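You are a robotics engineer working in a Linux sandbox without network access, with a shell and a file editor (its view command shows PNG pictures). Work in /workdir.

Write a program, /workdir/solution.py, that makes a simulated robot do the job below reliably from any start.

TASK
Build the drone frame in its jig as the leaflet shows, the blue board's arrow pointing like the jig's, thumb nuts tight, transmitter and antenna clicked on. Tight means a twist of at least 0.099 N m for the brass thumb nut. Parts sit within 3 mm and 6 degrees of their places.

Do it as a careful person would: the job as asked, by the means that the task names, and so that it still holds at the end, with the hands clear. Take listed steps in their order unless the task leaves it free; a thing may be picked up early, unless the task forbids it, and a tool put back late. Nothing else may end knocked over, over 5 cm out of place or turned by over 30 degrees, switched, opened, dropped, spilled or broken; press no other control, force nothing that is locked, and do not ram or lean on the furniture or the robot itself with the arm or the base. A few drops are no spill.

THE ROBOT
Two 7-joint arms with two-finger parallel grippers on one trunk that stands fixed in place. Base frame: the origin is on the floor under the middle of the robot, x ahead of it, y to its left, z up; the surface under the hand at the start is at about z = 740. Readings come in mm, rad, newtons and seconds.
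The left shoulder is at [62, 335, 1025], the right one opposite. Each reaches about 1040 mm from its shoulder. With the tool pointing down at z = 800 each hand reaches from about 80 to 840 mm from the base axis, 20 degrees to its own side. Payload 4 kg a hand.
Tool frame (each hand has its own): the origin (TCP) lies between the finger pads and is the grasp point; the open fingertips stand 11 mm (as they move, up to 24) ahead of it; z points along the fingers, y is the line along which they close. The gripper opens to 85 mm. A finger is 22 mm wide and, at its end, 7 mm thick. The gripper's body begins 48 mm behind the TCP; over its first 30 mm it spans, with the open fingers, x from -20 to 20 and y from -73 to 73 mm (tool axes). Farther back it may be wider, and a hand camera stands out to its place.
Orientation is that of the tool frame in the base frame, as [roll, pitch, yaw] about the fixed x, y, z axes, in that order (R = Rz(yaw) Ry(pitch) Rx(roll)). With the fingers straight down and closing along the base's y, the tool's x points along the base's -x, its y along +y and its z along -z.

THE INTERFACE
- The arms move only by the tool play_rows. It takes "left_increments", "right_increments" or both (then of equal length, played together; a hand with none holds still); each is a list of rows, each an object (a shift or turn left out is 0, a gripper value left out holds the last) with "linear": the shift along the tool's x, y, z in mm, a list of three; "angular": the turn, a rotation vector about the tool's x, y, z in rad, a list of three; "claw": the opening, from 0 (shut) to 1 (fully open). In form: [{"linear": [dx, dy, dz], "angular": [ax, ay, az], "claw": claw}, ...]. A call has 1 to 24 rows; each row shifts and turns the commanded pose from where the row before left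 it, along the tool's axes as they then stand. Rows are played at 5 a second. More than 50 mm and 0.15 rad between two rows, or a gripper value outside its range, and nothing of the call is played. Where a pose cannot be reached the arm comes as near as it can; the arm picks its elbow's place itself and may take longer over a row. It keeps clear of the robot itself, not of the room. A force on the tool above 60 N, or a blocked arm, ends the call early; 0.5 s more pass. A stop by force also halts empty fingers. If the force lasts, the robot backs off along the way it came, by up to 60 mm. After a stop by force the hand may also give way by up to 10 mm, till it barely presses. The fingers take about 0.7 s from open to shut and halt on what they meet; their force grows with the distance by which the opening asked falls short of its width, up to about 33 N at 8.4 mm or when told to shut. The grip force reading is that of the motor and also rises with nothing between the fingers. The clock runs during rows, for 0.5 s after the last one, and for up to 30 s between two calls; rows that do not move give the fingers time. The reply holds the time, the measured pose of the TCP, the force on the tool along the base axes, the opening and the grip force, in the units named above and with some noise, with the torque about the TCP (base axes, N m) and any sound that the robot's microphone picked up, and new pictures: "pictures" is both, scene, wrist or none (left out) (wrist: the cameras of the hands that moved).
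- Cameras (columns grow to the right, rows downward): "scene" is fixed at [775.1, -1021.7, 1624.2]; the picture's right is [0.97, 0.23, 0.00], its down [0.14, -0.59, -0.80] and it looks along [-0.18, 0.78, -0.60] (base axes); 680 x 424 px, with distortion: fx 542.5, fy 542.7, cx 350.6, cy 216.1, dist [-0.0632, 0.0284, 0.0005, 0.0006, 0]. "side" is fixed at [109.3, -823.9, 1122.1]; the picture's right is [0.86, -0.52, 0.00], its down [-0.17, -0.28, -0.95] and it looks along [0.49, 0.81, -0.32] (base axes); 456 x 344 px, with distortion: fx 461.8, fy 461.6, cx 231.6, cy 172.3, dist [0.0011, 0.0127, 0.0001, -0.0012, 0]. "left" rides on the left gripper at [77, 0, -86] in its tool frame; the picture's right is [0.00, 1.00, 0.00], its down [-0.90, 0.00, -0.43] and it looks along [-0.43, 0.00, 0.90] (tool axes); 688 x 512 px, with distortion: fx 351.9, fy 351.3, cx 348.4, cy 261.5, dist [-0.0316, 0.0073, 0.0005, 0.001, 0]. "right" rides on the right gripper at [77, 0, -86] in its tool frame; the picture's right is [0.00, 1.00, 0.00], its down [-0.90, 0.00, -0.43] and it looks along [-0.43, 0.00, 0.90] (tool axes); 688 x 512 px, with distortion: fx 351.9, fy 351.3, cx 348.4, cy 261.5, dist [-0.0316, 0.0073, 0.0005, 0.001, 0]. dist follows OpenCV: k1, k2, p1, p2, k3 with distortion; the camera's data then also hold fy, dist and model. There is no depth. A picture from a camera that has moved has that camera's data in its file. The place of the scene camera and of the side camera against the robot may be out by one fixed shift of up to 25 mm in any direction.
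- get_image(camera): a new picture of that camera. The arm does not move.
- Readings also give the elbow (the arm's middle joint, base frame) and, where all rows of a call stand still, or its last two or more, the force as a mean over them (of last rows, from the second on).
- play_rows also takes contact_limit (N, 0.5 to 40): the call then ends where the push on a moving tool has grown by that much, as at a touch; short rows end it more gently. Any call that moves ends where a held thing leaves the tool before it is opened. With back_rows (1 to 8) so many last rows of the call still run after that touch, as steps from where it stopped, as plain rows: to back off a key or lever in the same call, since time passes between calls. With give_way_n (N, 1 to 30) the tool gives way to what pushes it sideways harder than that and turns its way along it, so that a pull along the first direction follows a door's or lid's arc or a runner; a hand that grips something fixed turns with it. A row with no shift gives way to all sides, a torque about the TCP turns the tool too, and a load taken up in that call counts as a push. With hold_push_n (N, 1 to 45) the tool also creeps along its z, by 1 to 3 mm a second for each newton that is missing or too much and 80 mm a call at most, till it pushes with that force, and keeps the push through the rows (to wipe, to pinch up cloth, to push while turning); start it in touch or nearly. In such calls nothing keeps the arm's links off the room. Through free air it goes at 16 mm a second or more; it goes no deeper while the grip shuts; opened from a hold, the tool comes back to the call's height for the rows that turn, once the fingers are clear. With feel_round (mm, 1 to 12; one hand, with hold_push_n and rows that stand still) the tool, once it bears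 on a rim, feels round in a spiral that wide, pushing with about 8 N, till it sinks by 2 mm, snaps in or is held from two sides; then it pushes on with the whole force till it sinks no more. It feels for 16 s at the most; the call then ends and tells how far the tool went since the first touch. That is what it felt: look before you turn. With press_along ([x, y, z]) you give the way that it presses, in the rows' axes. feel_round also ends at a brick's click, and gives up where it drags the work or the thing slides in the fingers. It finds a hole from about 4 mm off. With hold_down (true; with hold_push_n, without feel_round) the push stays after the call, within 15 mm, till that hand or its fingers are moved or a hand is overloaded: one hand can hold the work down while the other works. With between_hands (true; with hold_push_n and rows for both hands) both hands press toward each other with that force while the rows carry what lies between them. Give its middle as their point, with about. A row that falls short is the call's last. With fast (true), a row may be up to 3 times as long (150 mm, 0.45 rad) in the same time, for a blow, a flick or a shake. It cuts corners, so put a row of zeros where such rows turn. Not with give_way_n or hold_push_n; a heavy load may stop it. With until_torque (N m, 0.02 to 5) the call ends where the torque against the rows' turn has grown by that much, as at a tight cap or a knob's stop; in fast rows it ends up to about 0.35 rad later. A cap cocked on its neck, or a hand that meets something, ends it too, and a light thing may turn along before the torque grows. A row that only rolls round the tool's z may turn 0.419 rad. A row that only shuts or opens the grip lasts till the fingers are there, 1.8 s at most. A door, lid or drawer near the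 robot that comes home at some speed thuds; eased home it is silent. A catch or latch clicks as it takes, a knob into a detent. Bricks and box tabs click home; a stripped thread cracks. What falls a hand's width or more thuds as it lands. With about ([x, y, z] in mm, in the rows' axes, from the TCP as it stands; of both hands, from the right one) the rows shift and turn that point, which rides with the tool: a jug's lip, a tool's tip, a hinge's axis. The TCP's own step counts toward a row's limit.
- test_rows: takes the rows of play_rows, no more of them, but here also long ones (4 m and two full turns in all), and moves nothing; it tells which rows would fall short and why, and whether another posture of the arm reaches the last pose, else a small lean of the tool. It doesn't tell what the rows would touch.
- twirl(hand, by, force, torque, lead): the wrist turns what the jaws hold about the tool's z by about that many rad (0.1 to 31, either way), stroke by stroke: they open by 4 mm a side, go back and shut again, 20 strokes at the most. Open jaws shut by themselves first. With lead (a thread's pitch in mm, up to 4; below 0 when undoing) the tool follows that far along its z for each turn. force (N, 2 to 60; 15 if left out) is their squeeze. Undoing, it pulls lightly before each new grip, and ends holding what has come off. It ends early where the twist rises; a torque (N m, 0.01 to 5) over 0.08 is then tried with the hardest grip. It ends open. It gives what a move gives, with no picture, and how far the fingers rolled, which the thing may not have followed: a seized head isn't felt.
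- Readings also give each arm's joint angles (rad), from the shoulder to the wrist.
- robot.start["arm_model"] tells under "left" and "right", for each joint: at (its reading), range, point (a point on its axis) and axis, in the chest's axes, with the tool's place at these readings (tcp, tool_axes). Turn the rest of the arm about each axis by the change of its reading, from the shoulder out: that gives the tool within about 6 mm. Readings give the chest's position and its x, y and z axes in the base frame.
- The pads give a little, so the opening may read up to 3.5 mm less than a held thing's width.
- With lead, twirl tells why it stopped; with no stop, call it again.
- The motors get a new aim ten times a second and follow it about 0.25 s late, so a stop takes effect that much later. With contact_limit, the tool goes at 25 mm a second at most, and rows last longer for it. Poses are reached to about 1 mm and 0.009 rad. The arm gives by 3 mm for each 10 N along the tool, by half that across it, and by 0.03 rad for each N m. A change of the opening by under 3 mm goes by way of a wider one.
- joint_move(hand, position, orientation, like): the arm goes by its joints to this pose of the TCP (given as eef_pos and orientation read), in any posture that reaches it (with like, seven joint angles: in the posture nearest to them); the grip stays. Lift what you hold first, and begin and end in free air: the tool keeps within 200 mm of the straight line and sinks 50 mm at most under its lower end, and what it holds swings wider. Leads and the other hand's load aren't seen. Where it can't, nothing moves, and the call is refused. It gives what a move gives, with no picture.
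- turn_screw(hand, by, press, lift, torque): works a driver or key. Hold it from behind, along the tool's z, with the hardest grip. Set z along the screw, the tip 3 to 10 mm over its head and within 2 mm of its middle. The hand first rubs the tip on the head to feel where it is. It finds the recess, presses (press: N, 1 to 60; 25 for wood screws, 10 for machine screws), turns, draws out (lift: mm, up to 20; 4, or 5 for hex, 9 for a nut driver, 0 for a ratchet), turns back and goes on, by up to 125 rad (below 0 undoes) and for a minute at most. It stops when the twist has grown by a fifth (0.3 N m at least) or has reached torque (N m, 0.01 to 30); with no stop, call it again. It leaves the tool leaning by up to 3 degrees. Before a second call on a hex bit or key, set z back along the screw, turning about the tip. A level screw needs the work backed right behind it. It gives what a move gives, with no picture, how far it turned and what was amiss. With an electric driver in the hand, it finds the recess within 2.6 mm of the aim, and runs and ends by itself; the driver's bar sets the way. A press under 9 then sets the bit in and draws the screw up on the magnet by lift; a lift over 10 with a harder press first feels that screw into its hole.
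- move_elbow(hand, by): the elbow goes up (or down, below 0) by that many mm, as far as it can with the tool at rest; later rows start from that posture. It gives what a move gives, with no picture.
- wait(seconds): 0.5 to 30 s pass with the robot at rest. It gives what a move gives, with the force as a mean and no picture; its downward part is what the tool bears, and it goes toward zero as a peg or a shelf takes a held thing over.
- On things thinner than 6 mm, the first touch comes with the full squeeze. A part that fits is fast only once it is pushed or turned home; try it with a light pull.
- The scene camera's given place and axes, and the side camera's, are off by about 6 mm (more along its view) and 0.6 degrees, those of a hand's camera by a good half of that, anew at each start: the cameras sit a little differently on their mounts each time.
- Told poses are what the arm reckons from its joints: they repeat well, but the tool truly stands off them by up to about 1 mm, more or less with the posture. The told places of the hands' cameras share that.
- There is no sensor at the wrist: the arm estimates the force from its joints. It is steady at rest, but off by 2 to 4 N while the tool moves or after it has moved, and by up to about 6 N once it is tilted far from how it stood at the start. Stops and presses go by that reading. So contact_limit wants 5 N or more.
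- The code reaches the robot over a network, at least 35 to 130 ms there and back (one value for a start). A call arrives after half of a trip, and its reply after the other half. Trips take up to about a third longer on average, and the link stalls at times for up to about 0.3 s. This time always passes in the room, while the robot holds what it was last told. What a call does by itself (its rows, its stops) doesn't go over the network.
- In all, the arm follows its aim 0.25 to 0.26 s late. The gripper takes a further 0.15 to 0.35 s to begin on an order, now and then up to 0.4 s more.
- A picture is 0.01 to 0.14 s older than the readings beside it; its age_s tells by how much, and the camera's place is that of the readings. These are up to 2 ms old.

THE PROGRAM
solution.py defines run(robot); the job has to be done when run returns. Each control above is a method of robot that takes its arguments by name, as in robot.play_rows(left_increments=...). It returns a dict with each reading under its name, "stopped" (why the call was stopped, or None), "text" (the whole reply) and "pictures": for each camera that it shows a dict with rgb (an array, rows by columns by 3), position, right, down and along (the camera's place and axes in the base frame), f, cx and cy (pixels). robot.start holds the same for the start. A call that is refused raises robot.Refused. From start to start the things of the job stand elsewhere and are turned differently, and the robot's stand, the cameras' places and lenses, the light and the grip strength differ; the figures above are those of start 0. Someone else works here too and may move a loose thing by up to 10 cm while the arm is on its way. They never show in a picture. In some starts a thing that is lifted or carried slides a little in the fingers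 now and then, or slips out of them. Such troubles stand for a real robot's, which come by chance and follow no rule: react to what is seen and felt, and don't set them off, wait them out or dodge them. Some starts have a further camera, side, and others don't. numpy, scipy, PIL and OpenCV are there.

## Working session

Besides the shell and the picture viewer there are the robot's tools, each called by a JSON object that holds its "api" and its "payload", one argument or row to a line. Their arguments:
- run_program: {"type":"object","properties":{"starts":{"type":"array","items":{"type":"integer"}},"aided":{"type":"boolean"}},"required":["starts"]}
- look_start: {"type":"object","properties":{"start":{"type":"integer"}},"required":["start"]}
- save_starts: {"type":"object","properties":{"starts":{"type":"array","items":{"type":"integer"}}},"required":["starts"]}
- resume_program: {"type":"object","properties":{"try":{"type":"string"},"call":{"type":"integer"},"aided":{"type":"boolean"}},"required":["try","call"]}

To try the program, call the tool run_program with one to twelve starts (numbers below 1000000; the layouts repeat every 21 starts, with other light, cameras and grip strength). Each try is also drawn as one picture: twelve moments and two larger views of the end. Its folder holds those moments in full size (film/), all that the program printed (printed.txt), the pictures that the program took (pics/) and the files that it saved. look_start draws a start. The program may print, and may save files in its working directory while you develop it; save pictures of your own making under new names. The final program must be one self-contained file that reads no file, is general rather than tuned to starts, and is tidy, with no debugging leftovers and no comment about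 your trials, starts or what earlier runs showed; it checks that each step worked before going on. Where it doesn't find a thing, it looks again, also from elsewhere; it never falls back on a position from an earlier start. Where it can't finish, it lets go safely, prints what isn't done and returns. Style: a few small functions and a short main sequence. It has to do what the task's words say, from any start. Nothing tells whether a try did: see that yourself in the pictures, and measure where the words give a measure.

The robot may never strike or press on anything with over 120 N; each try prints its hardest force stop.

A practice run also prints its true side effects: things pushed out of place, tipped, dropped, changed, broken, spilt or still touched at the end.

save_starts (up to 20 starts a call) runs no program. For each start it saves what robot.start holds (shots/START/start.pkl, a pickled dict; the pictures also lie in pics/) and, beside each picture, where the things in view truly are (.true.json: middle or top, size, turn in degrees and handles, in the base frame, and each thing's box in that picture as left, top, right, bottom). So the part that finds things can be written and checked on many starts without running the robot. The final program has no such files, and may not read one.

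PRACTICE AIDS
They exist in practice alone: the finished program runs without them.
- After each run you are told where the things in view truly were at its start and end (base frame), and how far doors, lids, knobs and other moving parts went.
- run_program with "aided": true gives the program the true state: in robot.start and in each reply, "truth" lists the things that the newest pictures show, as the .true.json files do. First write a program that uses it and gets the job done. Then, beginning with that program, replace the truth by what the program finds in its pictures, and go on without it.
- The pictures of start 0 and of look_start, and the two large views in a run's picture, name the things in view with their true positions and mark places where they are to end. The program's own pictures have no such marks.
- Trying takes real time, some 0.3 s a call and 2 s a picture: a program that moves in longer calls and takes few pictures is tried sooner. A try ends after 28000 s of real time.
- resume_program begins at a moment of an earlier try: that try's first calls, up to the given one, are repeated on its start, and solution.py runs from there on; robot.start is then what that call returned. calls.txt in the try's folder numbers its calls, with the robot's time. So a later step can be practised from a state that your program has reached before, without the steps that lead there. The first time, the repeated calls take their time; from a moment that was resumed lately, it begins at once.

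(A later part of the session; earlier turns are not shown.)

```bash
cd /workdir && cat dev.py build.py rs lg pv p_resume.py ed.py off.py
```

```text
import pickle as _pk, time as _time, sys as _sys
_LOG = []
_N = [0, 0.0]
def _fmt(a):
    if isinstance(a, Thing):
        return f"<{a.kind} {_fmt(a.pose)}>"
    if isinstance(a, np.ndarray) and a.shape == (4, 4):
        if a[2, 2] < -0.2:
            t = attitude(a); return f"[{t[0]:.2f} {t[1]:.2f} {t[2]:.2f} y{np.degrees(t[3]):.1f} l{np.degrees(t[4]):.1f},{np.degrees(t[5]):.1f}]"
        l = swing(Z, a[:3, 2]); b = turn(-l) @ a
        return f"[{a[0,3]:.2f} {a[1,3]:.2f} {a[2,3]:.2f} y{np.degrees(np.arctan2(b[1,0],b[0,0])):.1f} t{np.degrees(l[0]):.1f},{np.degrees(l[1]):.1f}]"
    if isinstance(a, np.ndarray) and a.shape == (6,):
        return "(" + " ".join(f"{v:.2f}" for v in np.r_[a[:3], np.degrees(a[3:])]) + ")"
    if isinstance(a, np.ndarray):
        return str(np.round(a, 2).tolist())
    if isinstance(a, (float, np.floating)):
        return f"{a:.2f}"
    if isinstance(a, (list, tuple)):
        return "[" + ", ".join(_fmt(v) for v in a) + "]"
    return str(a)
def trace(what, *args):
    if what == "play":
        h, n, o = args; r = h.reply; _N[1] = r["time"]
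        extra = {k: v for k, v in r.items() if not k.startswith(("left_", "right_", "chest", "left joints allow", "right joints allow")) and k not in ("text", "time", "pictures", "truth", "stopped")}
        o = {k: v for k, v in o.items() if k != "press_along"}
        line = f"   . {h.side[0]} {n} {o or ''} {_fmt(h.tool)} e{_fmt(difference(h.tool, h.aim))} g{h.gap} F{h.force.tolist()} q{np.round(h.joints,1).tolist()} {r['stopped'] or ''} {extra or ''}"
    elif what == "picture":
        h, p = args; _N[0] += 1
        with open(f"v{_N[0]:03d}.pkl", "wb") as f:
            q = dict(p); q["rgb"] = cv2.imencode(".png", p["rgb"])[1]
            _pk.dump(dict(picture=q, side=h.side, gap=h.gap, tool=h.tool, mount=h.mount, mounting=h.mounting.pose, grey=getattr(h, 'grey', None)), f)
        line = f"   # picture {_N[0]}"
    elif what == "step":
        b, kind = args; n = len(b.built)
        pack = lambda ts: [(t.kind, t.pose, t.seat) for t in ts]
        _pk.dump(dict(time=_N[1], pic=_N[0], home=b.home, **dict(zip(['origin'], _N[2:])), fixed=pack(b.fixed), built=pack(b.built), loose=pack(b.loose),
                      hands=[{k: getattr(h, k) for k in ("aim", "claw", "fence", "edge", "mount", "grey", "shoulder", "sense", "rest")} | dict(mounting=h.mounting.pose) for h in b.hands]), open(f"state{n:02d}.pkl", "wb"))
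        line = f"STEP {n} {kind} cpu {_time.process_time():.0f}"
    else:
        line = what + " " + " ".join(_fmt(a) for a in args)
    with open("log.txt", "a") as f:
        f.write(f"{_N[1]:7.1f} {line}\n")


def resume_bench(robot, run, n):
    import glob
    d = _pk.load(open(f"/workdir/runs/{run}/state{n:02d}.pkl", "rb")); b = Bench.__new__(Bench); b.hands = []
    for side, s in zip(("left", "right"), d["hands"]):
        h = Hand.__new__(Hand); h.edge = 690 if side == "left" else 440; h.__dict__.update(s); h.robot, h.side, h.held, h.hold = robot, side, None, None
        h.mounting = Guess(s["mounting"], 1e-4, 1e-6); b.hands.append(h)
        if robot:
            h.note(robot.start if "left_eef_pos" in robot.start else robot.wait(seconds=0.5)); h.aim = h.tool
    def thing(k, p, seat):
        t = Thing(k, p); t.seat = seat; return t
    b.fixed, b.built, b.loose = ([thing(*a) for a in d[k]] for k in ("fixed", "built", "loose"))
    b.jig, b.home, b.views = b.fixed[0], d["home"], []
    _N.append(d.get("origin", run))
    for i in [*range(1, 10), *range(13, 22)]:
        v = _pk.load(open(f"/workdir/runs/{_N[2]}/v{i:03d}.pkl", "rb")); p = v["picture"]; p["rgb"] = cv2.imdecode(p["rgb"], 1)
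        h = b.hands[v["side"] == "right"]; g = getattr(h, "gap", 85), getattr(h, "tool", h.aim); h.gap, h.tool = v["gap"], v.get("tool", camera_pose(p) @ inverse(h.mount)); b.views.append(View(h, p)); h.gap, h.tool = g
    return b
import sys,glob,re
# build.py [final] [extra files...]
args=sys.argv[1:]; final='final' in args
text=''.join(open(f).read() for f in sorted(glob.glob('/workdir/src/*.py')))
if final:
    text=''.join(l for l in text.splitlines(True) if not l.strip().startswith('trace('))
else:
    text+=open('/workdir/dev.py').read()
    open('/workdir/sol.py','w').write(text)
    text+=''.join(open(f).read() for f in args)
open('/workdir/solution.py','w').write(text)
compile(text,'solution.py','exec'); print(len(text.splitlines()),'lines')
#!/usr/bin/env python
# rs RUN STEP [LAST [file]]: build a resume program, print the call number
import sys,pickle,os
run,step=sys.argv[1],int(sys.argv[2]); last=int(sys.argv[3]) if len(sys.argv)>3 else 99
open('/tmp/p_args.py','w').write(f'\nRUN, STEP, LAST = {run!r}, {step}, {last}\n')
os.system('python build.py /tmp/p_args.py '+(sys.argv[4] if len(sys.argv)>4 else 'p_resume.py'))
t=pickle.load(open(f'runs/{run}/state{step:02d}.pkl','rb'))['time']
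print([l.strip() for l in open(f'runs/{run}/calls.txt') if abs(float(l.split()[1])-t)<0.35],t)
#!/usr/bin/env python
# lg RUN [t0 [t1]] ; env V=0 events only, 1 + notable plays, 2 all
import sys,os,re
a=float(sys.argv[2]) if len(sys.argv)>2 else 0; b=float(sys.argv[3]) if len(sys.argv)>3 else 1e9
V=int(os.environ.get('V',1)); W=int(os.environ.get('W',190)); G=os.environ.get('G')
import glob
for l in open(glob.glob(f'/workdir/runs/*{sys.argv[1]}')[-1]+'/log.txt' if '_' in sys.argv[1] else sorted(glob.glob(f'/workdir/runs/*_start{sys.argv[1]}'))[-1]+'/log.txt'):
    w=l.split()
    try: t=float(w[0])
    except: continue
    if not a<=t<=b or w[1] in('candidate','found'): continue
    if G and not re.search(G,l): continue
    if w[1]=='.' and not G:
        notable='{' in l or 'stopped' in l
        if V<1 or (V<2 and not notable): continue
    if V<2 and not G and w[1] in('measured','plan'): continue
    if not os.environ.get('Q'): l=re.sub(r" q\[[^]]*\]","",l)
    if V<2: l=re.sub(r" e\([^)]*\)","",l)
    l=re.sub(r"stopped in row (\d+) \((left|right) hand\): the force on the tool changed.*tool got",r"TOUCH\1",l)
    l=l.replace("'contact_limit'","cl").replace("'hold_push_n'","hp").replace("'feel_round'","fr").replace('tool went since the first touch','went')
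    print(re.sub(' +',' ',l.strip())[:W])
#!/usr/bin/env python
# pv RUN n n n ... [-z] : pictures of a run in a grid
from off import *
import sys
run=sys.argv[1]
if '_' not in run: run=sorted(glob.glob(f'/workdir/runs/*_start{run}'))[-1].split('/')[-1]
z='-z' in sys.argv
vs=views(run,[int(a) for a in sys.argv[2:] if a!='-z'])
ims=[cv2.resize(bgr(v)[170:470,194:494],(450,450),interpolation=cv2.INTER_CUBIC) if z else cv2.resize(bgr(v),(459,341),interpolation=cv2.INTER_AREA) if len(vs)>2 else bgr(v) for v in vs]
grid(ims,3)


def run(robot):
    bench = resume_bench(robot, RUN, STEP)
    bench.loose = [t for t in bench.loose if t.middle[1] > -bench.hands[1].edge]
    bench.take_stock("transmitter", bench.views)
    try:
        for kind, seat in STEPS[STEP:LAST]:
            trace("step", bench, kind)
            build_in(bench, kind, seat)
    except (Failed, SystemExit) as trouble:
        print("stopped", trouble, len(bench.built))

def sub(f,a,b):
    f='/workdir/'+f; s=open(f).read(); assert s.count(a)==1,(f,s.count(a),a); open(f,'w').write(s.replace(a,b))
def redef(f,name,text):
    """replace the def/class `name` (top level or method, by the indentation of text) with text"""
    import ast
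    f='/workdir/'+f; s=open(f).read(); L=s.split('\n')
    nodes=[n for n in ast.walk(ast.parse(s)) if isinstance(n,(ast.FunctionDef,ast.ClassDef)) and n.name==name]
    assert len(nodes)==1,(name,len(nodes)); n=nodes[0]; a=min([n.lineno]+[d.lineno for d in n.decorator_list])-1
    if text.strip(): L[a:n.end_lineno]=text.strip('\n').split('\n')
    else: L[a-(2 if n.col_offset==0 else 1):n.end_lineno]=[]
    open(f,'w').write('\n'.join(L))
# offline helpers
import sol, pickle, glob, types, time
from sol import *
from rect import pack
sol.trace=lambda *a: None
fmt=sol._fmt
def views(run, which=None, hands=None):
    hands={} if hands is None else hands; out=[]
    fs=sorted(glob.glob(f'/workdir/runs/{run}/v[0-9]*.pkl')) if which is None else [f'/workdir/runs/{run}/v{i:03d}.pkl' for i in which]
    for f in fs:
        d=pickle.load(open(f,'rb')); p=d['picture']; p['rgb']=cv2.imdecode(p['rgb'],1)
        h=hands.setdefault(d['side'],Hand.__new__(Hand))
        if not hasattr(h,'side'):
            h.side=d['side']; h.edge=690; h.mount=d['mount']; h.mounting=Guess(d['mounting'],1e-4,1e-6); h.shoulder=np.array([61,335 if h.side=='left' else -335,1025.]); h.grey=d.get('grey')
        h.gap=d['gap']; h.tool=d.get('tool',camera_pose(p)@inverse(h.mount)); out.append(View(h,p))
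    return out
def bgr(v,gamma=0.8): return (255*(v.rgb/255)**gamma).astype(np.uint8)[...,::-1].copy()
def overlay(v,things,others=(),centre=None,half=None,size=400):
    if half is None: A=np.array([[size/688,0,0],[0,size/688,0]]); wh=(size,size*512//688)
    else:
        c=v.pixels(things[0].middle if centre is None else centre); s=size/2/half; A=np.array([[s,0,size/2-s*c[0]],[0,s,size/2-s*c[1]]]); wh=(size,size)
    im=cv2.warpAffine(bgr(v),A,wh,flags=cv2.INTER_CUBIC)
    for t in things:
        pts=v.edges(t,t.near([*things,*others]),2)[0]
        for p in v.pixels(pts): cv2.circle(im,tuple(np.int32((p@A[:,:2].T+A[:,2])*16)),9,(0,255,0),-1,cv2.LINE_AA,4)
    return im
def grid(ims,n,out='/workdir/view/a.png'): pack([ims[i:i+n] for i in range(0,len(ims),n)],out)
def surveyed(s,run='009'):
    vs=views(f'{run}_start{s}'); k,m=pickle.load(open(f'/workdir/view/det{s}.pkl','rb'))
    for h,p in zip((vs[0].hand,vs[6].hand),m): h.grey=table_colour([v for v in vs if v.hand is h]); h.mounting.expect(1e-4,1e-6,p)
    for v in vs: v.error.expect(.4,.001)
    return vs,[Thing(*a) for a in k]
def surveyed2(s):
    vs=views(f'010_start{s}'); k,m=pickle.load(open(f'/workdir/view/cal{s}.pkl','rb'))
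    for h,p in zip((vs[0].hand,vs[9].hand),m): h.grey=table_colour([v for v in vs[:18] if v.hand is h]); h.mounting.expect(1e-4,1e-6,p)
    for v in vs: v.error.expect(.6,.002)
    return vs,[Thing(*a) for a in k]
import re
def parse(line):
    m=re.search(r'<([a-z ]+) \[(\S+) (\S+) (\S+) y(\S+) t(\S+),(\S+)\]>',line); k=m.group(1); x,y,z,yaw,a,b=map(float,m.groups()[1:])
    return Thing(k,pose((x,y,z),np.radians([a,b,0]))@turn(Z*np.radians(yaw)))
def events(run,pat):
    n=0
    for l in open(f'/workdir/runs/{run}/log.txt'):
        if '# picture' in l: n=int(l.split()[-1])
        if re.search(pat,l): yield n,l
```

```bash
cd /workdir && grep -n "STEP" runs/016_start130/log.txt | tail -8; V=1 W=330 ./lg 016_start130 $(grep "STEP 15" runs/016_start130/log.txt | awk '{print $1}') $(grep "STEP 17" runs/016_start130/log.txt | awk '{print $1}')
```

```text
858:  632.2 STEP 12 spacer cpu 81
912:  673.9 STEP 13 camera cpu 83
959:  716.8 STEP 14 top plate cpu 85
1013:  755.1 STEP 15 nut cpu 88
1074:  865.8 STEP 16 nut cpu 90
1129: 1034.4 STEP 17 nut cpu 93
1214: 1183.0 STEP 18 nut cpu 98
1268: 1390.5 STEP 19 antenna cpu 102
755.1 # picture 103
755.1 seated top plate (0.16 -0.08 0.09 0.21 0.19 0.39) 0.75
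755.1 STEP 15 nut cpu 88
762.8 # picture 104
762.8 located <nut [569.80 -174.23 747.63 y-31.9 t0.0,-0.0]> 0.73 [0.72, 0.75]
767.2 # picture 105
767.2 located <nut [569.68 -173.93 748.28 y-31.9 t0.0,-0.0]> 0.69 [0.76, 0.78]
772.4 . r 5 {cl: 6} [569.40 -174.10 775.40 y13.4 l0.0,0.0] g26.9 F[0.5, -0.9, 0.1]
774.0 grasped [-0.41, 0.0, 0.43]
777.2 # picture 106
777.2 held (-0.39 -0.01 -0.08 0.04 0.44 -0.00) [0.51, 0.49]
777.2 off (0.49 0.91 -7.74 -0.38 0.53 0.13)
784.5 # picture 107
784.5 held (0.09 -0.00 -0.02 0.03 0.37 -0.00) [0.52, 0.49]
784.5 off (-0.00 0.03 -0.26 0.19 0.14 0.07)
787.4 . r 7 {cl: 8} [610.10 -91.00 839.30 y22.2 l-0.2,1.1] g16.0 F[-1.1, -1.5, 0.0] TOUCH5"}
787.4 short nut 6.56 (-0.43 -0.27 -6.56 -0.25 -0.24 0.08)
788.2 # picture 108
799.1 . r 2 {hp: 10, fr: 3} [608.90 -91.50 833.70 y22.6 l0.1,-0.4] g14.8 F[-0.2, 0.5, 0.0] stopped in row 2 (right hand): it sank and bears again, or is held from two sides; the commanded pose is now the measured one {'the right went': [-0.5, -0.6, -1.7], 'stopped in row 2 (right hand)': 'it sank and bears again, or is held from
800.2 . r 3 {cl: 8} [609.00 -91.50 833.60 y22.6 l0.1,-0.4] g14.8 F[-1.7, 0.1, 3.3]
800.2 short nut 0.85 (-0.02 0.06 -0.85 -0.59 1.23 -0.39)
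801.0 # picture 109
862.1 . r twirl {'by': 31, 'lead': 0.7, 'torque': 0.15} [609.00 -91.80 831.20 y-157.8 l-0.3,-0.8] g22.7 F[0.0, -0.3, -0.8] {'fingers rolled': 15.708, 'strokes': 6}
862.1 text [time: 862.1, fingers rolled: 15.708, strokes: 6]
862.8 # picture 110
865.8 # picture 111
865.8 seated nut (0.53 -0.23 0.77 0.24 -0.24 -0.00) 0.71
865.8 STEP 16 nut cpu 90
874.3 # picture 112
874.3 located <nut [733.78 -73.16 737.84 y-60.4 t0.0,-0.0]> 0.69 [0.71, 0.72]
879.3 # picture 113
879.3 located <nut [733.06 -73.46 739.98 y-60.4 t0.0,-0.0]> 0.67 [0.72, 0.73]
886.5 . r 5 {cl: 6} [733.00 -73.80 767.40 y74.9 l-0.0,-0.1] g26.9 F[0.2, -0.9, 2.0]
887.8 grasped [-0.34, 0.0, 0.23]
892.2 # picture 114
892.2 held (-0.14 -0.04 0.05 -0.03 0.64 0.00) [0.52, 0.49]
892.2 off (-0.20 0.55 -8.28 0.29 0.68 0.19)
894.3 # picture 115
894.3 held (0.02 -0.01 0.02 0.00 0.31 -0.00) [0.52, 0.48]
894.3 off (-0.01 -0.02 0.07 0.12 0.32 0.17)
897.5 . r 7 {cl: 8} [609.70 -7.40 836.70 y22.4 l-0.0,1.0] g15.7 F[-0.1, -1.8, -0.1] TOUCH7"}
897.5 short nut 3.83 (-0.28 -0.12 -3.83 -0.29 0.07 0.05)
898.3 # picture 116
959.5 . r twirl {'by': 31, 'lead': 0.7, 'torque': 0.15} [609.00 -7.00 834.90 y-148.0 l0.3,1.1] g24.1 F[0.0, 0.1, -0.4] {'fingers rolled': 15.533, 'strokes': 6}
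959.5 text [time: 959.5, fingers rolled: 15.533, strokes: 6]
960.3 # picture 117
1030.5 . r twirl {'by': 31, 'lead': 0.7, 'torque': 0.15} [609.70 -7.80 832.50 y-148.8 l0.3,1.5] g23.2 F[-1.2, -1.4, -2.4] {'fingers rolled': 15.708, 'strokes': 6}
1030.5 text [time: 1030.5, fingers rolled: 15.708, strokes: 6]
1031.2 # picture 118
1034.4 # picture 119
1034.4 seated nut (-0.20 0.09 -0.07 0.18 -0.59 -0.00) 0.68
1034.4 STEP 17 nut cpu 93
```

```bash
cd /workdir && for s in 130 129 137 139; do echo == $s; G="seated|TROUBLE" W=120 ./lg 016_start$s; done
```

```text
== 130
161.9 seated bottom plate (0.60 0.37 -0.48 -0.07 -0.02 0.04) 0.68
195.9 seated orange arm (0.05 0.47 -0.39 -0.26 -0.34 0.16) 0.69
247.2 seated orange arm (0.56 0.03 -0.15 0.15 0.30 0.51) 0.66
293.6 seated silver arm (0.29 -0.31 -0.41 0.08 0.14 -0.40) 0.57
331.0 seated silver arm (0.36 -0.66 -0.46 -0.17 -0.04 -0.36) 0.60
367.9 seated middle plate (0.37 -0.18 -0.02 0.11 -0.12 0.03) 0.60
430.1 seated transmitter (0.10 -0.19 -0.01 -0.13 0.06 -0.35) 0.74
465.3 seated red board (0.36 -0.21 0.95 -0.18 0.20 -0.21) 0.71
509.7 seated blue board (0.24 -0.65 0.22 0.17 0.26 0.05) 0.67
554.5 seated spacer (-0.12 0.27 -0.84 -0.14 0.01 0.00) 0.57
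596.8 seated spacer (-0.34 0.34 -0.64 -0.20 -0.15 0.00) 0.57
632.2 seated spacer (-0.46 0.24 -0.49 -0.02 -0.19 0.00) 0.59
673.9 seated spacer (-0.40 -0.26 -0.31 0.11 -0.27 0.00) 0.51
716.8 seated camera (0.74 1.15 -0.40 -0.15 0.01 -0.64) 0.48
755.1 seated top plate (0.16 -0.08 0.09 0.21 0.19 0.39) 0.75
865.8 seated nut (0.53 -0.23 0.77 0.24 -0.24 -0.00) 0.71
1034.4 seated nut (-0.20 0.09 -0.07 0.18 -0.59 -0.00) 0.68
1183.0 seated nut (0.27 0.42 0.73 0.11 -0.11 -0.00) 0.63
1390.5 seated nut (-0.26 0.14 -0.43 0.30 -0.12 -0.00) 0.65
1465.8 seated antenna (-0.32 0.02 -0.88 0.05 0.20 -0.00) 0.32
== 129
142.2 TROUBLE the fingers do not get round the spacer
193.7 TROUBLE the fingers missed the spacer
269.6 seated bottom plate (0.46 0.23 -0.41 0.48 -0.15 -0.10) 0.68
309.9 seated orange arm (-0.09 -0.35 -0.09 0.15 -0.28 -0.11) 0.65
359.5 seated orange arm (0.36 -0.27 -0.22 -0.05 0.38 0.11) 0.74
393.9 seated silver arm (0.10 -0.60 -0.54 0.04 -0.00 -0.72) 0.63
429.5 seated silver arm (0.42 -0.10 -0.32 0.34 0.20 -0.06) 0.52
462.9 seated middle plate (0.17 0.42 0.03 0.05 0.16 -0.04) 0.67
529.1 seated transmitter (0.06 0.10 -0.06 0.17 0.05 -0.03) 0.65
564.6 seated red board (0.37 0.28 0.82 -0.10 -0.20 -0.31) 0.72
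607.3 seated blue board (0.12 -0.16 0.51 0.67 0.11 -0.42) 0.70
661.3 seated spacer (0.05 -0.31 -0.27 -0.14 -0.06 -0.00) 0.44
684.8 TROUBLE the left arm does not get there
745.1 seated spacer (0.10 -0.20 -0.18 -0.07 0.13 0.00) 0.48
787.8 seated spacer (-0.07 0.38 -0.84 -0.26 0.16 0.00) 0.54
822.1 seated spacer (0.05 0.15 -0.71 -0.31 0.04 0.00) 0.50
860.1 seated camera (0.07 0.66 -0.77 -0.28 0.06 0.01) 0.67
899.4 seated top plate (-0.11 0.29 0.04 0.08 -0.03 -0.11) 0.79
915.8 TROUBLE the left arm does not get there
1105.8 seated nut (0.20 -0.17 -0.27 0.33 -0.29 -0.00) 0.63
1344.7 seated nut (0.37 -0.01 -0.27 0.26 0.20 0.00) 0.75
1458.4 seated nut (0.74 0.60 0.95 0.12 0.05 0.00) 0.58
1565.6 seated nut (0.81 0.68 0.76 0.10 0.09 0.00) 0.58
1576.7 TROUBLE the antenna is not where it was
1596.8 TROUBLE the antenna is not where it was
1615.2 TROUBLE the antenna is not where it was
1633.5 TROUBLE the antenna is not where it was
1653.7 TROUBLE the antenna is not where it was
1685.3 TROUBLE the right arm does not get there
1706.3 TROUBLE the antenna cannot be gripped
1742.7 TROUBLE the fingers do not get round the antenna
== 137
215.4 seated bottom plate (0.05 0.18 -0.45 0.24 -0.25 -0.29) 0.64
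249.2 seated orange arm (-0.22 0.12 -0.43 0.20 0.05 -0.06) 0.65
292.6 seated orange arm (0.17 0.15 -0.09 -0.06 0.06 -0.19) 0.68
331.6 seated silver arm (-0.68 -0.38 -0.46 0.08 -0.25 0.14) 0.60
365.1 seated silver arm (0.31 -0.28 -0.22 0.46 -0.01 -0.09) 0.58
384.4 TROUBLE the right arm does not get there
439.1 seated middle plate (0.65 0.21 0.02 0.03 0.34 0.08) 0.70
538.5 seated transmitter (0.15 0.00 -0.10 -0.23 -0.01 0.22) 0.69
571.8 seated red board (0.75 0.33 1.09 -0.01 0.08 0.21) 0.70
600.2 seated blue board (0.23 -0.15 0.51 0.33 -0.04 0.43) 0.66
639.9 seated spacer (0.00 0.51 -0.43 0.00 0.07 -0.00) 0.51
681.2 seated spacer (-0.19 0.11 -0.30 -0.15 0.02 0.00) 0.50
726.1 seated spacer (0.03 0.25 -0.52 -0.29 0.18 -0.00) 0.52
765.2 seated spacer (-0.23 -0.20 -0.40 0.02 -0.17 0.00) 0.55
819.2 seated camera (0.16 -0.14 -0.66 0.33 -0.07 -0.82) 0.64
860.4 seated top plate (0.36 -0.06 0.01 0.07 -0.02 -0.60) 0.82
975.7 seated nut (0.80 0.10 0.77 -0.18 -0.20 0.00) 0.70
1180.1 seated nut (0.26 -0.18 -0.17 -0.12 -0.38 -0.00) 0.69
1297.9 seated nut (0.75 -0.23 0.70 -0.15 -0.19 -0.00) 0.70
1549.7 seated nut (-0.40 0.01 -0.62 -0.04 -0.49 0.00) 0.67
1557.5 TROUBLE the antenna is not where it was
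1722.0 seated antenna (-0.47 0.17 -0.62 0.02 -0.10 -0.00) 0.37
== 139
162.9 seated bottom plate (-0.31 -0.42 -0.59 -0.02 -0.01 0.05) 0.68
200.9 seated orange arm (-0.47 0.60 -0.55 0.19 0.11 0.48) 0.54
243.1 seated orange arm (0.69 0.69 -0.69 0.08 -0.23 0.04) 0.51
317.2 seated silver arm (-0.45 0.14 -0.46 -0.06 -0.02 0.42) 0.59
336.4 TROUBLE the right arm does not get there
366.4 TROUBLE the right arm does not get there
434.3 seated silver arm (0.35 -0.28 -0.59 -0.19 -0.26 1.59) 0.58
476.9 seated middle plate (-0.14 -0.17 -0.08 0.18 -0.03 -0.01) 0.59
553.5 seated transmitter (0.00 -0.52 -0.52 0.22 0.01 0.25) 0.68
592.0 seated red board (-0.06 0.47 1.22 -0.13 0.34 0.10) 0.73
628.2 seated blue board (-0.09 -0.23 0.48 0.32 -0.07 -0.17) 0.65
671.5 seated spacer (0.23 -0.00 -0.84 -0.18 0.25 -0.00) 0.56
710.5 seated spacer (0.20 0.32 -0.56 -0.08 0.35 0.00) 0.49
752.6 seated spacer (-0.21 0.12 -0.54 -0.21 -0.04 -0.00) 0.52
789.8 seated spacer (-0.07 -0.22 -0.40 0.09 0.07 -0.00) 0.53
881.2 seated camera (-0.32 -0.25 3.00 -3.75 -0.40 -0.28) 0.45
900.7 TROUBLE the left arm does not get there
929.2 TROUBLE the fingers missed the top plate
960.8 TROUBLE the fingers missed the top plate
989.7 TROUBLE the fingers missed the top plate
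1018.9 TROUBLE the fingers missed the top plate
1053.6 TROUBLE the fingers missed the top plate
1105.9 seated top plate (-0.18 0.03 0.14 -0.15 -0.00 0.44) 0.81
1290.5 seated nut (0.04 0.28 -0.29 0.14 -0.28 0.00) 0.66
1549.3 seated nut (-0.01 0.04 -0.64 -0.10 -0.02 -0.00) 0.72
1737.6 seated nut (0.14 0.18 0.24 0.42 -0.13 0.00) 0.67
1968.3 seated nut (-0.25 -0.18 -0.77 0.01 -0.21 -0.00) 0.70
2045.2 seated antenna (0.06 2.02 -0.46 0.15 0.31 0.00) 0.36
```

```bash
cd /workdir && for s in 130 129 137 139; do echo == $s; G=" text |short nut" W=260 ./lg 016_start$s; done
```

```text
== 130
787.4 short nut 6.56 (-0.43 -0.27 -6.56 -0.25 -0.24 0.08)
800.2 short nut 0.85 (-0.02 0.06 -0.85 -0.59 1.23 -0.39)
862.1 text [time: 862.1, fingers rolled: 15.708, strokes: 6]
897.5 short nut 3.83 (-0.28 -0.12 -3.83 -0.29 0.07 0.05)
959.5 text [time: 959.5, fingers rolled: 15.533, strokes: 6]
1030.5 text [time: 1030.5, fingers rolled: 15.708, strokes: 6]
1096.5 short nut 3.98 (0.37 0.03 -3.98 -0.21 -0.22 0.24)
1115.7 short nut 1.08 (0.79 -0.14 -1.08 -0.36 0.15 0.47)
1179.0 text [time: 1179.0, fingers rolled: 15.533, strokes: 6]
1211.3 short nut 4.13 (0.16 0.21 -4.14 0.23 0.03 0.16)
1274.9 text [time: 1274.9, fingers rolled: 15.882, strokes: 6]
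1346.3 text [time: 1346.3, fingers rolled: 15.708, strokes: 6]
1386.8 text [time: 1386.8, fingers rolled: 5.585, strokes: 4, stopped: it turns too hard, or the strokes slip, at about 0.12 N m]
== 129
959.1 short nut 3.07 (0.15 0.78 -3.07 0.11 0.25 0.02)
967.6 short nut 2.95 (1.06 1.64 -2.95 -0.62 1.30 0.08)
1029.8 text [time: 1029.8, fingers rolled: 15.708, strokes: 6]
1101.7 text [time: 1101.7, fingers rolled: 15.708, strokes: 6]
1142.2 short nut 3.39 (0.53 0.27 -3.39 -0.10 -0.16 0.11)
1205.0 text [time: 1205.0, fingers rolled: 15.708, strokes: 6]
1278.2 text [time: 1278.2, fingers rolled: 15.708, strokes: 6]
1327.5 text [time: 1327.5, fingers rolled: 6.51, strokes: 5, stopped: the twist at the wrist rose to the torque asked for]
1340.6 text [time: 1340.6, fingers rolled: 0.035, strokes: 2, stopped: the twist at the wrist rose to the torque asked for]
1384.0 short nut 2.22 (0.75 0.57 -2.22 0.04 0.10 -0.07)
1392.7 short nut 1.80 (2.02 2.36 -1.79 -0.78 0.74 -0.36)
1454.4 text [time: 1454.4, fingers rolled: 15.533, strokes: 6]
1499.0 short nut 1.64 (0.25 -0.38 -1.64 0.23 -0.14 -0.03)
1561.5 text [time: 1561.5, fingers rolled: 15.708, strokes: 6]
== 137
890.6 short nut 6.69 (-0.33 -0.01 -6.69 -0.05 -0.01 -0.27)
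909.8 short nut 1.15 (2.73 -1.77 -1.15 0.19 0.89 -0.66)
971.8 text [time: 971.8, fingers rolled: 15.533, strokes: 6]
1041.2 short nut 3.38 (0.38 -0.22 -3.37 -0.02 0.12 0.02)
1104.4 text [time: 1104.4, fingers rolled: 15.533, strokes: 6]
1176.2 text [time: 1176.2, fingers rolled: 15.708, strokes: 6]
1212.2 short nut 7.36 (-0.57 0.16 -7.36 0.13 -0.01 -0.14)
1231.3 short nut 1.56 (1.77 -0.74 -1.56 0.57 0.74 0.38)
1294.0 text [time: 1294.0, fingers rolled: 15.708, strokes: 6]
1336.8 short nut 6.18 (-0.37 -0.51 -6.17 -0.30 0.21 0.02)
1399.3 text [time: 1399.3, fingers rolled: 15.533, strokes: 6]
1470.4 text [time: 1470.4, fingers rolled: 15.533, strokes: 6]
1532.9 text [time: 1532.9, fingers rolled: 9.652, strokes: 6, stopped: the twist at the wrist rose to the torque asked for]
1545.6 text [time: 1545.6, fingers rolled: 0.035, strokes: 2, stopped: the twist at the wrist rose to the torque asked for]
== 139
1142.7 short nut 3.91 (-0.17 0.02 -3.91 0.14 0.02 -0.04)
1152.1 short nut 3.60 (0.33 0.62 -3.60 -0.48 1.07 0.37)
1215.0 text [time: 1215.0, fingers rolled: 15.359, strokes: 6]
1286.8 text [time: 1286.8, fingers rolled: 15.708, strokes: 6]
1360.6 short nut 3.30 (0.17 0.09 -3.30 -0.08 0.33 -0.05)
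1422.9 text [time: 1422.9, fingers rolled: 15.708, strokes: 6]
1494.2 text [time: 1494.2, fingers rolled: 15.708, strokes: 6]
1545.3 text [time: 1545.3, fingers rolled: 7.034, strokes: 5, stopped: the twist at the wrist rose to the torque asked for]
1587.2 short nut 3.95 (-0.00 0.16 -3.95 -0.07 -0.19 0.35)
1599.5 short nut 3.24 (0.28 0.47 -3.24 -1.75 1.38 2.24)
1661.6 text [time: 1661.6, fingers rolled: 15.533, strokes: 6]
1733.7 text [time: 1733.7, fingers rolled: 15.708, strokes: 6]
1766.1 short nut 4.49 (-0.26 -0.01 -4.49 -0.08 0.13 0.08)
1828.3 text [time: 1828.3, fingers rolled: 15.359, strokes: 6]
1900.2 text [time: 1900.2, fingers rolled: 15.708, strokes: 6]
1943.1 text [time: 1943.1, fingers rolled: 6.126, strokes: 4, stopped: the twist at the wrist rose to the torque asked for]
1964.4 text [time: 1964.4, fingers rolled: 0.035, strokes: 2, stopped: the twist at the wrist rose to the torque asked for]
```

```bash
cd /workdir && V=1 W=200 ./lg 016_start139 790 965; V=1 W=200 ./lg 016_start139 1053 1106
```

```text
797.3 # picture 107
797.3 located <camera [884.13 392.89 739.34 y157.7 t0.0,-0.0]> 0.70 [0.69, 0.72]
801.6 # picture 108
801.6 located <camera [883.76 392.71 740.06 y157.5 t-0.0,0.0]> 0.71 [0.72, 0.75]
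806.9 . l 5 {cl: 6} [858.70 403.10 770.30 y-22.8 l-9.0,-21.1] g44.2 F[1.9, 0.6, 2.3]
808.7 grasped [-0.01, 0.0, -0.25]
819.7 . l 11 {cl: 6} [434.60 -40.20 771.40 y-45.0 l-16.3,-16.2] g32.6 F[2.6, -0.4, 2.6] TOUCH11"}
824.7 # picture 109
824.7 located <camera [455.10 -60.29 740.03 y135.2 t0.0,-0.0]> 0.70 [0.70, 0.72]
828.7 # picture 110
828.7 located <camera [454.94 -60.36 739.94 y135.2 t0.0,-0.0]> 0.71 [0.71, 0.74]
832.4 . l 5 {cl: 6} [454.50 -60.40 763.90 y-44.7 l0.1,-0.0] g70.4 F[1.5, -1.6, 1.2]
834.3 grasped [-0.29, 0.0, 0.33]
840.8 # picture 111
840.8 held (-0.88 0.01 0.36 0.08 -0.28 0.21) [0.60, 0.58]
840.8 off (0.58 0.61 -6.05 0.09 -0.43 0.24)
848.4 # picture 112
848.4 held (-0.20 -0.01 0.15 0.10 -0.25 0.04) [0.61, 0.57]
848.4 off (0.63 -0.62 -0.01 0.06 -0.13 0.15)
852.3 . l 18 {cl: 8} [638.90 8.60 827.80 y90.2 l0.7,-0.4] g58.9 F[1.2, -2.5, 2.2] TOUCH6"}
852.3 short camera 29.31 (-0.49 0.09 -29.31 -0.16 0.15 0.17)
853.0 # picture 113
866.9 . l 2 {hp: 10, fr: 3} [638.30 8.30 800.60 y89.0 l-0.3,-0.8] g58.9 F[-1.6, 0.7, 3.3] stopped in row 2 (left hand): it sank and bears again, or is held from two sides; the commanded pose is now th
868.1 . l 3 {cl: 8} [638.40 8.30 800.40 y89.1 l-0.4,-0.9] g58.9 F[-3.4, 2.4, 9.0]
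868.1 short camera 1.93 (-0.17 0.86 -1.93 0.93 0.60 1.25)
868.8 # picture 114
876.6 . l 2 {hp: 16, fr: 3} [637.50 8.40 800.10 y88.2 l-0.6,-1.6] g58.9 F[1.1, -1.2, 1.5] stopped in row 2 (left hand): it sank and bears again, or is held from two sides; the commanded pose is now th
877.8 . l 3 {cl: 8} [637.60 8.40 799.80 y88.3 l-0.7,-1.7] g58.9 F[-1.1, 0.2, 7.5]
877.8 short camera 1.34 (0.30 0.88 -1.34 1.18 1.40 2.05)
881.2 # picture 115
881.2 seated camera (-0.32 -0.25 3.00 -3.75 -0.40 -0.28) 0.45
881.2 STEP 14 top plate cpu 75
887.9 # picture 116
887.9 located <top plate [725.38 291.40 752.44 y-89.0 t-0.0,-0.0]> 0.83 [0.82, 0.85]
892.3 # picture 117
892.3 located <top plate [725.48 291.28 752.29 y-89.0 t0.0,-0.0]> 0.86 [0.86, 0.88]
896.2 . l 5 {cl: 6} [725.30 290.90 768.60 y-89.1 l0.2,-0.0] g67.8 F[0.6, -0.6, 0.7]
898.3 grasped [0.37, 0.0, -0.66]
900.7 . l 15 [713.80 256.20 870.50 y-89.2 l-0.2,-0.1] g1.3 F[-0.5, -1.1, 0.4] stopped in row 6 (left hand): the held thing left the tool; the commanded pose is now the measured one {'heard': 'thud', '
900.7 TROUBLE the left arm does not get there
907.5 # picture 118
909.7 # picture 119
911.6 # picture 120
911.6 again [<top plate [712.97 261.39 752.41 y81.4 t0.3,0.3]>]
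916.9 # picture 121
916.9 located <top plate [712.57 261.22 752.51 y81.4 t0.0,-0.0]> 0.83 [0.83, 0.85]
921.7 # picture 122
921.7 located <top plate [712.76 261.13 752.33 y81.4 t0.0,-0.0]> 0.88 [0.87, 0.89]
926.5 . l 5 {cl: 6} [713.10 260.80 769.10 y81.4 l-0.0,-0.0] g67.5 F[2.3, -1.2, 1.5]
929.2 TROUBLE the fingers missed the top plate
937.1 # picture 123
939.5 # picture 124
941.6 # picture 125
941.6 again [<top plate [723.20 260.55 751.99 y83.0 t12.4,0.6]>]
946.3 # picture 126
946.3 located <top plate [723.08 260.34 752.61 y83.0 t12.4,-0.0]> 0.82 [0.81, 0.39]
950.3 # picture 127
950.3 located <top plate [723.26 260.28 752.20 y83.0 t12.3,0.0]> 0.85 [0.84, 0.29]
955.0 . l 5 {cl: 6} [723.80 256.30 768.70 y83.1 l12.3,0.0] g67.2 F[1.4, 0.2, 1.2]
960.8 TROUBLE the fingers missed the top plate
1053.6 TROUBLE the fingers missed the top plate
1062.1 # picture 143
1064.3 # picture 144
1066.4 # picture 145
1066.4 again [<top plate [752.18 255.98 749.41 y94.7 t10.1,1.3]>]
1071.1 # picture 146
1071.1 located <top plate [752.21 255.64 749.70 y94.6 t10.3,0.8]> 0.83 [0.83, 0.36]
1075.7 # picture 147
1075.7 located <top plate [752.21 255.74 749.49 y94.6 t10.3,0.7]> 0.86 [0.87, 0.30]
1079.7 . l 5 {cl: 6} [751.90 252.70 764.80 y-85.5 l10.3,0.7] g67.2 F[1.1, -1.8, -0.6]
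1081.9 grasped [0.17, 0.0, 0.26]
1086.8 # picture 148
1086.8 held (0.03 0.02 -0.05 -0.24 -0.07 -0.01) [0.73, 0.69]
1086.8 off (-0.46 0.33 -8.55 0.15 -0.09 0.74)
1094.3 # picture 149
1094.3 held (-0.03 -0.02 0.04 -0.04 -0.02 -0.00) [0.74, 0.70]
1094.3 off (0.33 -0.43 0.52 -0.09 0.27 0.06)
1102.8 . l 8 {cl: 8} [637.90 49.80 819.60 y-89.7 l0.0,-0.4] g56.0 F[-0.8, -0.8, 3.4]
1102.8 short top plate 0.08 (-0.21 0.30 -0.08 0.01 0.06 0.13)
1105.9 # picture 150
1105.9 seated top plate (-0.18 0.03 0.14 -0.15 -0.00 0.44) 0.81
1105.9 STEP 15 nut cpu 88
```

```bash
cd /workdir && export OMP_NUM_THREADS=1 OPENBLAS_NUM_THREADS=1; python build.py; ./pv 016_start139 116 117 119 122 124 127; V=2 W=200 ./lg 016_start139 921 932;  V=2 W=200 ./lg 016_start139 950 962
```

```text
1317 lines
921.0 . l 5 [712.30 260.60 803.60 y81.3 l-0.1,-0.1] e(-0.26 -0.62 0.03 -0.14 -0.06 -0.07) g67.2 F[0.5, -0.2, 1.2]
921.7 . l 1 [712.30 260.80 803.60 y81.4 l-0.1,-0.0] e(-0.08 0.02 0.01 -0.07 0.02 0.07) g67.2 F[0.6, -0.7, 0.5]
921.7 # picture 122
921.7 located <top plate [712.76 261.13 752.33 y81.4 t0.0,-0.0]> 0.88 [0.87, 0.89]
921.7 plan <top plate [712.76 261.13 752.33 y81.4 t0.0,-0.0]> -0.98 left [0.00 0.00 16.06 y0.0 l-0.0,-0.0] True 1
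923.3 . l 2 [712.30 260.80 803.50 y81.4 l-0.1,-0.0] e(-0.45 -0.32 0.11 -0.13 0.00 0.03) g67.2 F[-0.7, -0.1, 0.6]
924.2 . l 1 [712.50 261.90 775.60 y81.4 l-0.1,-0.0] e(-0.26 0.77 0.21 -0.13 0.00 0.03) g67.2 F[-0.5, -1.4, 1.4]
924.9 . l 1 [712.80 260.70 775.50 y81.3 l-0.1,0.1] e(0.04 -0.43 0.11 -0.12 0.07 -0.09) g67.2 F[-0.4, -1.0, 1.2]
926.5 . l 5 {cl: 6} [713.10 260.80 769.10 y81.4 l-0.0,-0.0] e(0.32 -0.09 0.65 0.01 -0.03 0.04) g67.5 F[2.3, -1.2, 1.5]
929.2 . l 2 [715.00 260.90 779.30 y81.3 l0.0,-0.7] e(2.22 0.01 10.85 0.03 -0.67 -0.07) g0.0 F[-1.6, 0.7, 15.5]
929.2 TROUBLE the fingers missed the top plate
931.5 . l 2 [714.70 261.00 780.60 y81.3 l0.0,-0.7] e(1.92 0.11 12.15 0.03 -0.67 -0.07) g9.9 F[0.3, 0.1, 0.7]
950.3 . l 1 [722.30 249.20 802.20 y83.1 l12.3,-0.0] e(-0.50 0.23 -0.29 -0.08 -0.00 0.01) g67.2 F[0.5, 0.5, -0.2]
950.3 # picture 127
950.3 located <top plate [723.26 260.28 752.20 y83.0 t12.3,0.0]> 0.85 [0.84, 0.29]
950.3 plan <top plate [723.26 260.28 752.20 y83.0 t12.3,0.0]> -0.30 left [0.00 0.00 16.06 y0.0 l-0.0,-0.0] True 1
951.8 . l 2 [723.30 249.50 801.30 y83.1 l12.3,-0.0] e(0.02 0.11 -0.79 -0.02 -0.08 0.09) g67.2 F[0.0, -0.6, -0.5]
952.7 . l 1 [722.60 257.50 774.50 y83.0 l12.3,0.0] e(-0.67 0.65 -0.39 -0.01 0.03 0.00) g67.2 F[2.1, 0.1, 0.6]
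953.5 . l 1 [723.10 256.40 775.10 y83.1 l12.3,0.0] e(-0.17 -0.45 0.21 -0.02 -0.03 0.11) g67.2 F[1.0, 0.0, 0.8]
955.0 . l 5 {cl: 6} [723.80 256.30 768.70 y83.1 l12.3,0.0] e(0.62 -0.30 0.69 -0.01 -0.02 0.09) g67.2 F[1.4, 0.2, 1.2]
960.8 . l 2 [725.90 254.20 778.70 y82.9 l12.3,-0.2] e(2.72 -2.40 10.69 -0.04 -0.24 -0.13) g7.0 F[1.4, -1.0, 14.5]
960.8 TROUBLE the fingers missed the top plate
```

View /workdir/view/a.png

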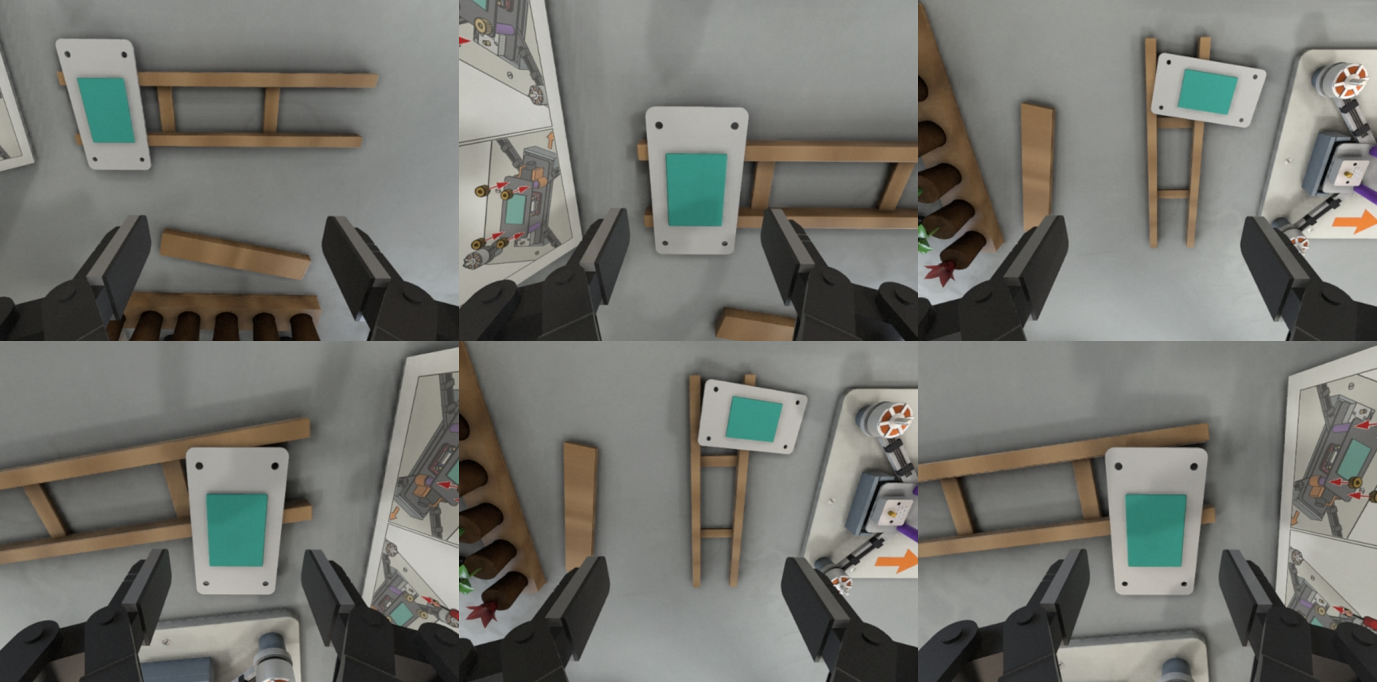

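```bash
cd /workdir && export OMP_NUM_THREADS=1 OPENBLAS_NUM_THREADS=1; ls runs/016_start139 | grep -v "^v[0-9]\|^state"; ./pv 016_start139 112 113 114 115 149 150
```

```text
calls.txt
film
film.png
log.txt
pics
printed.txt
solution.py
```

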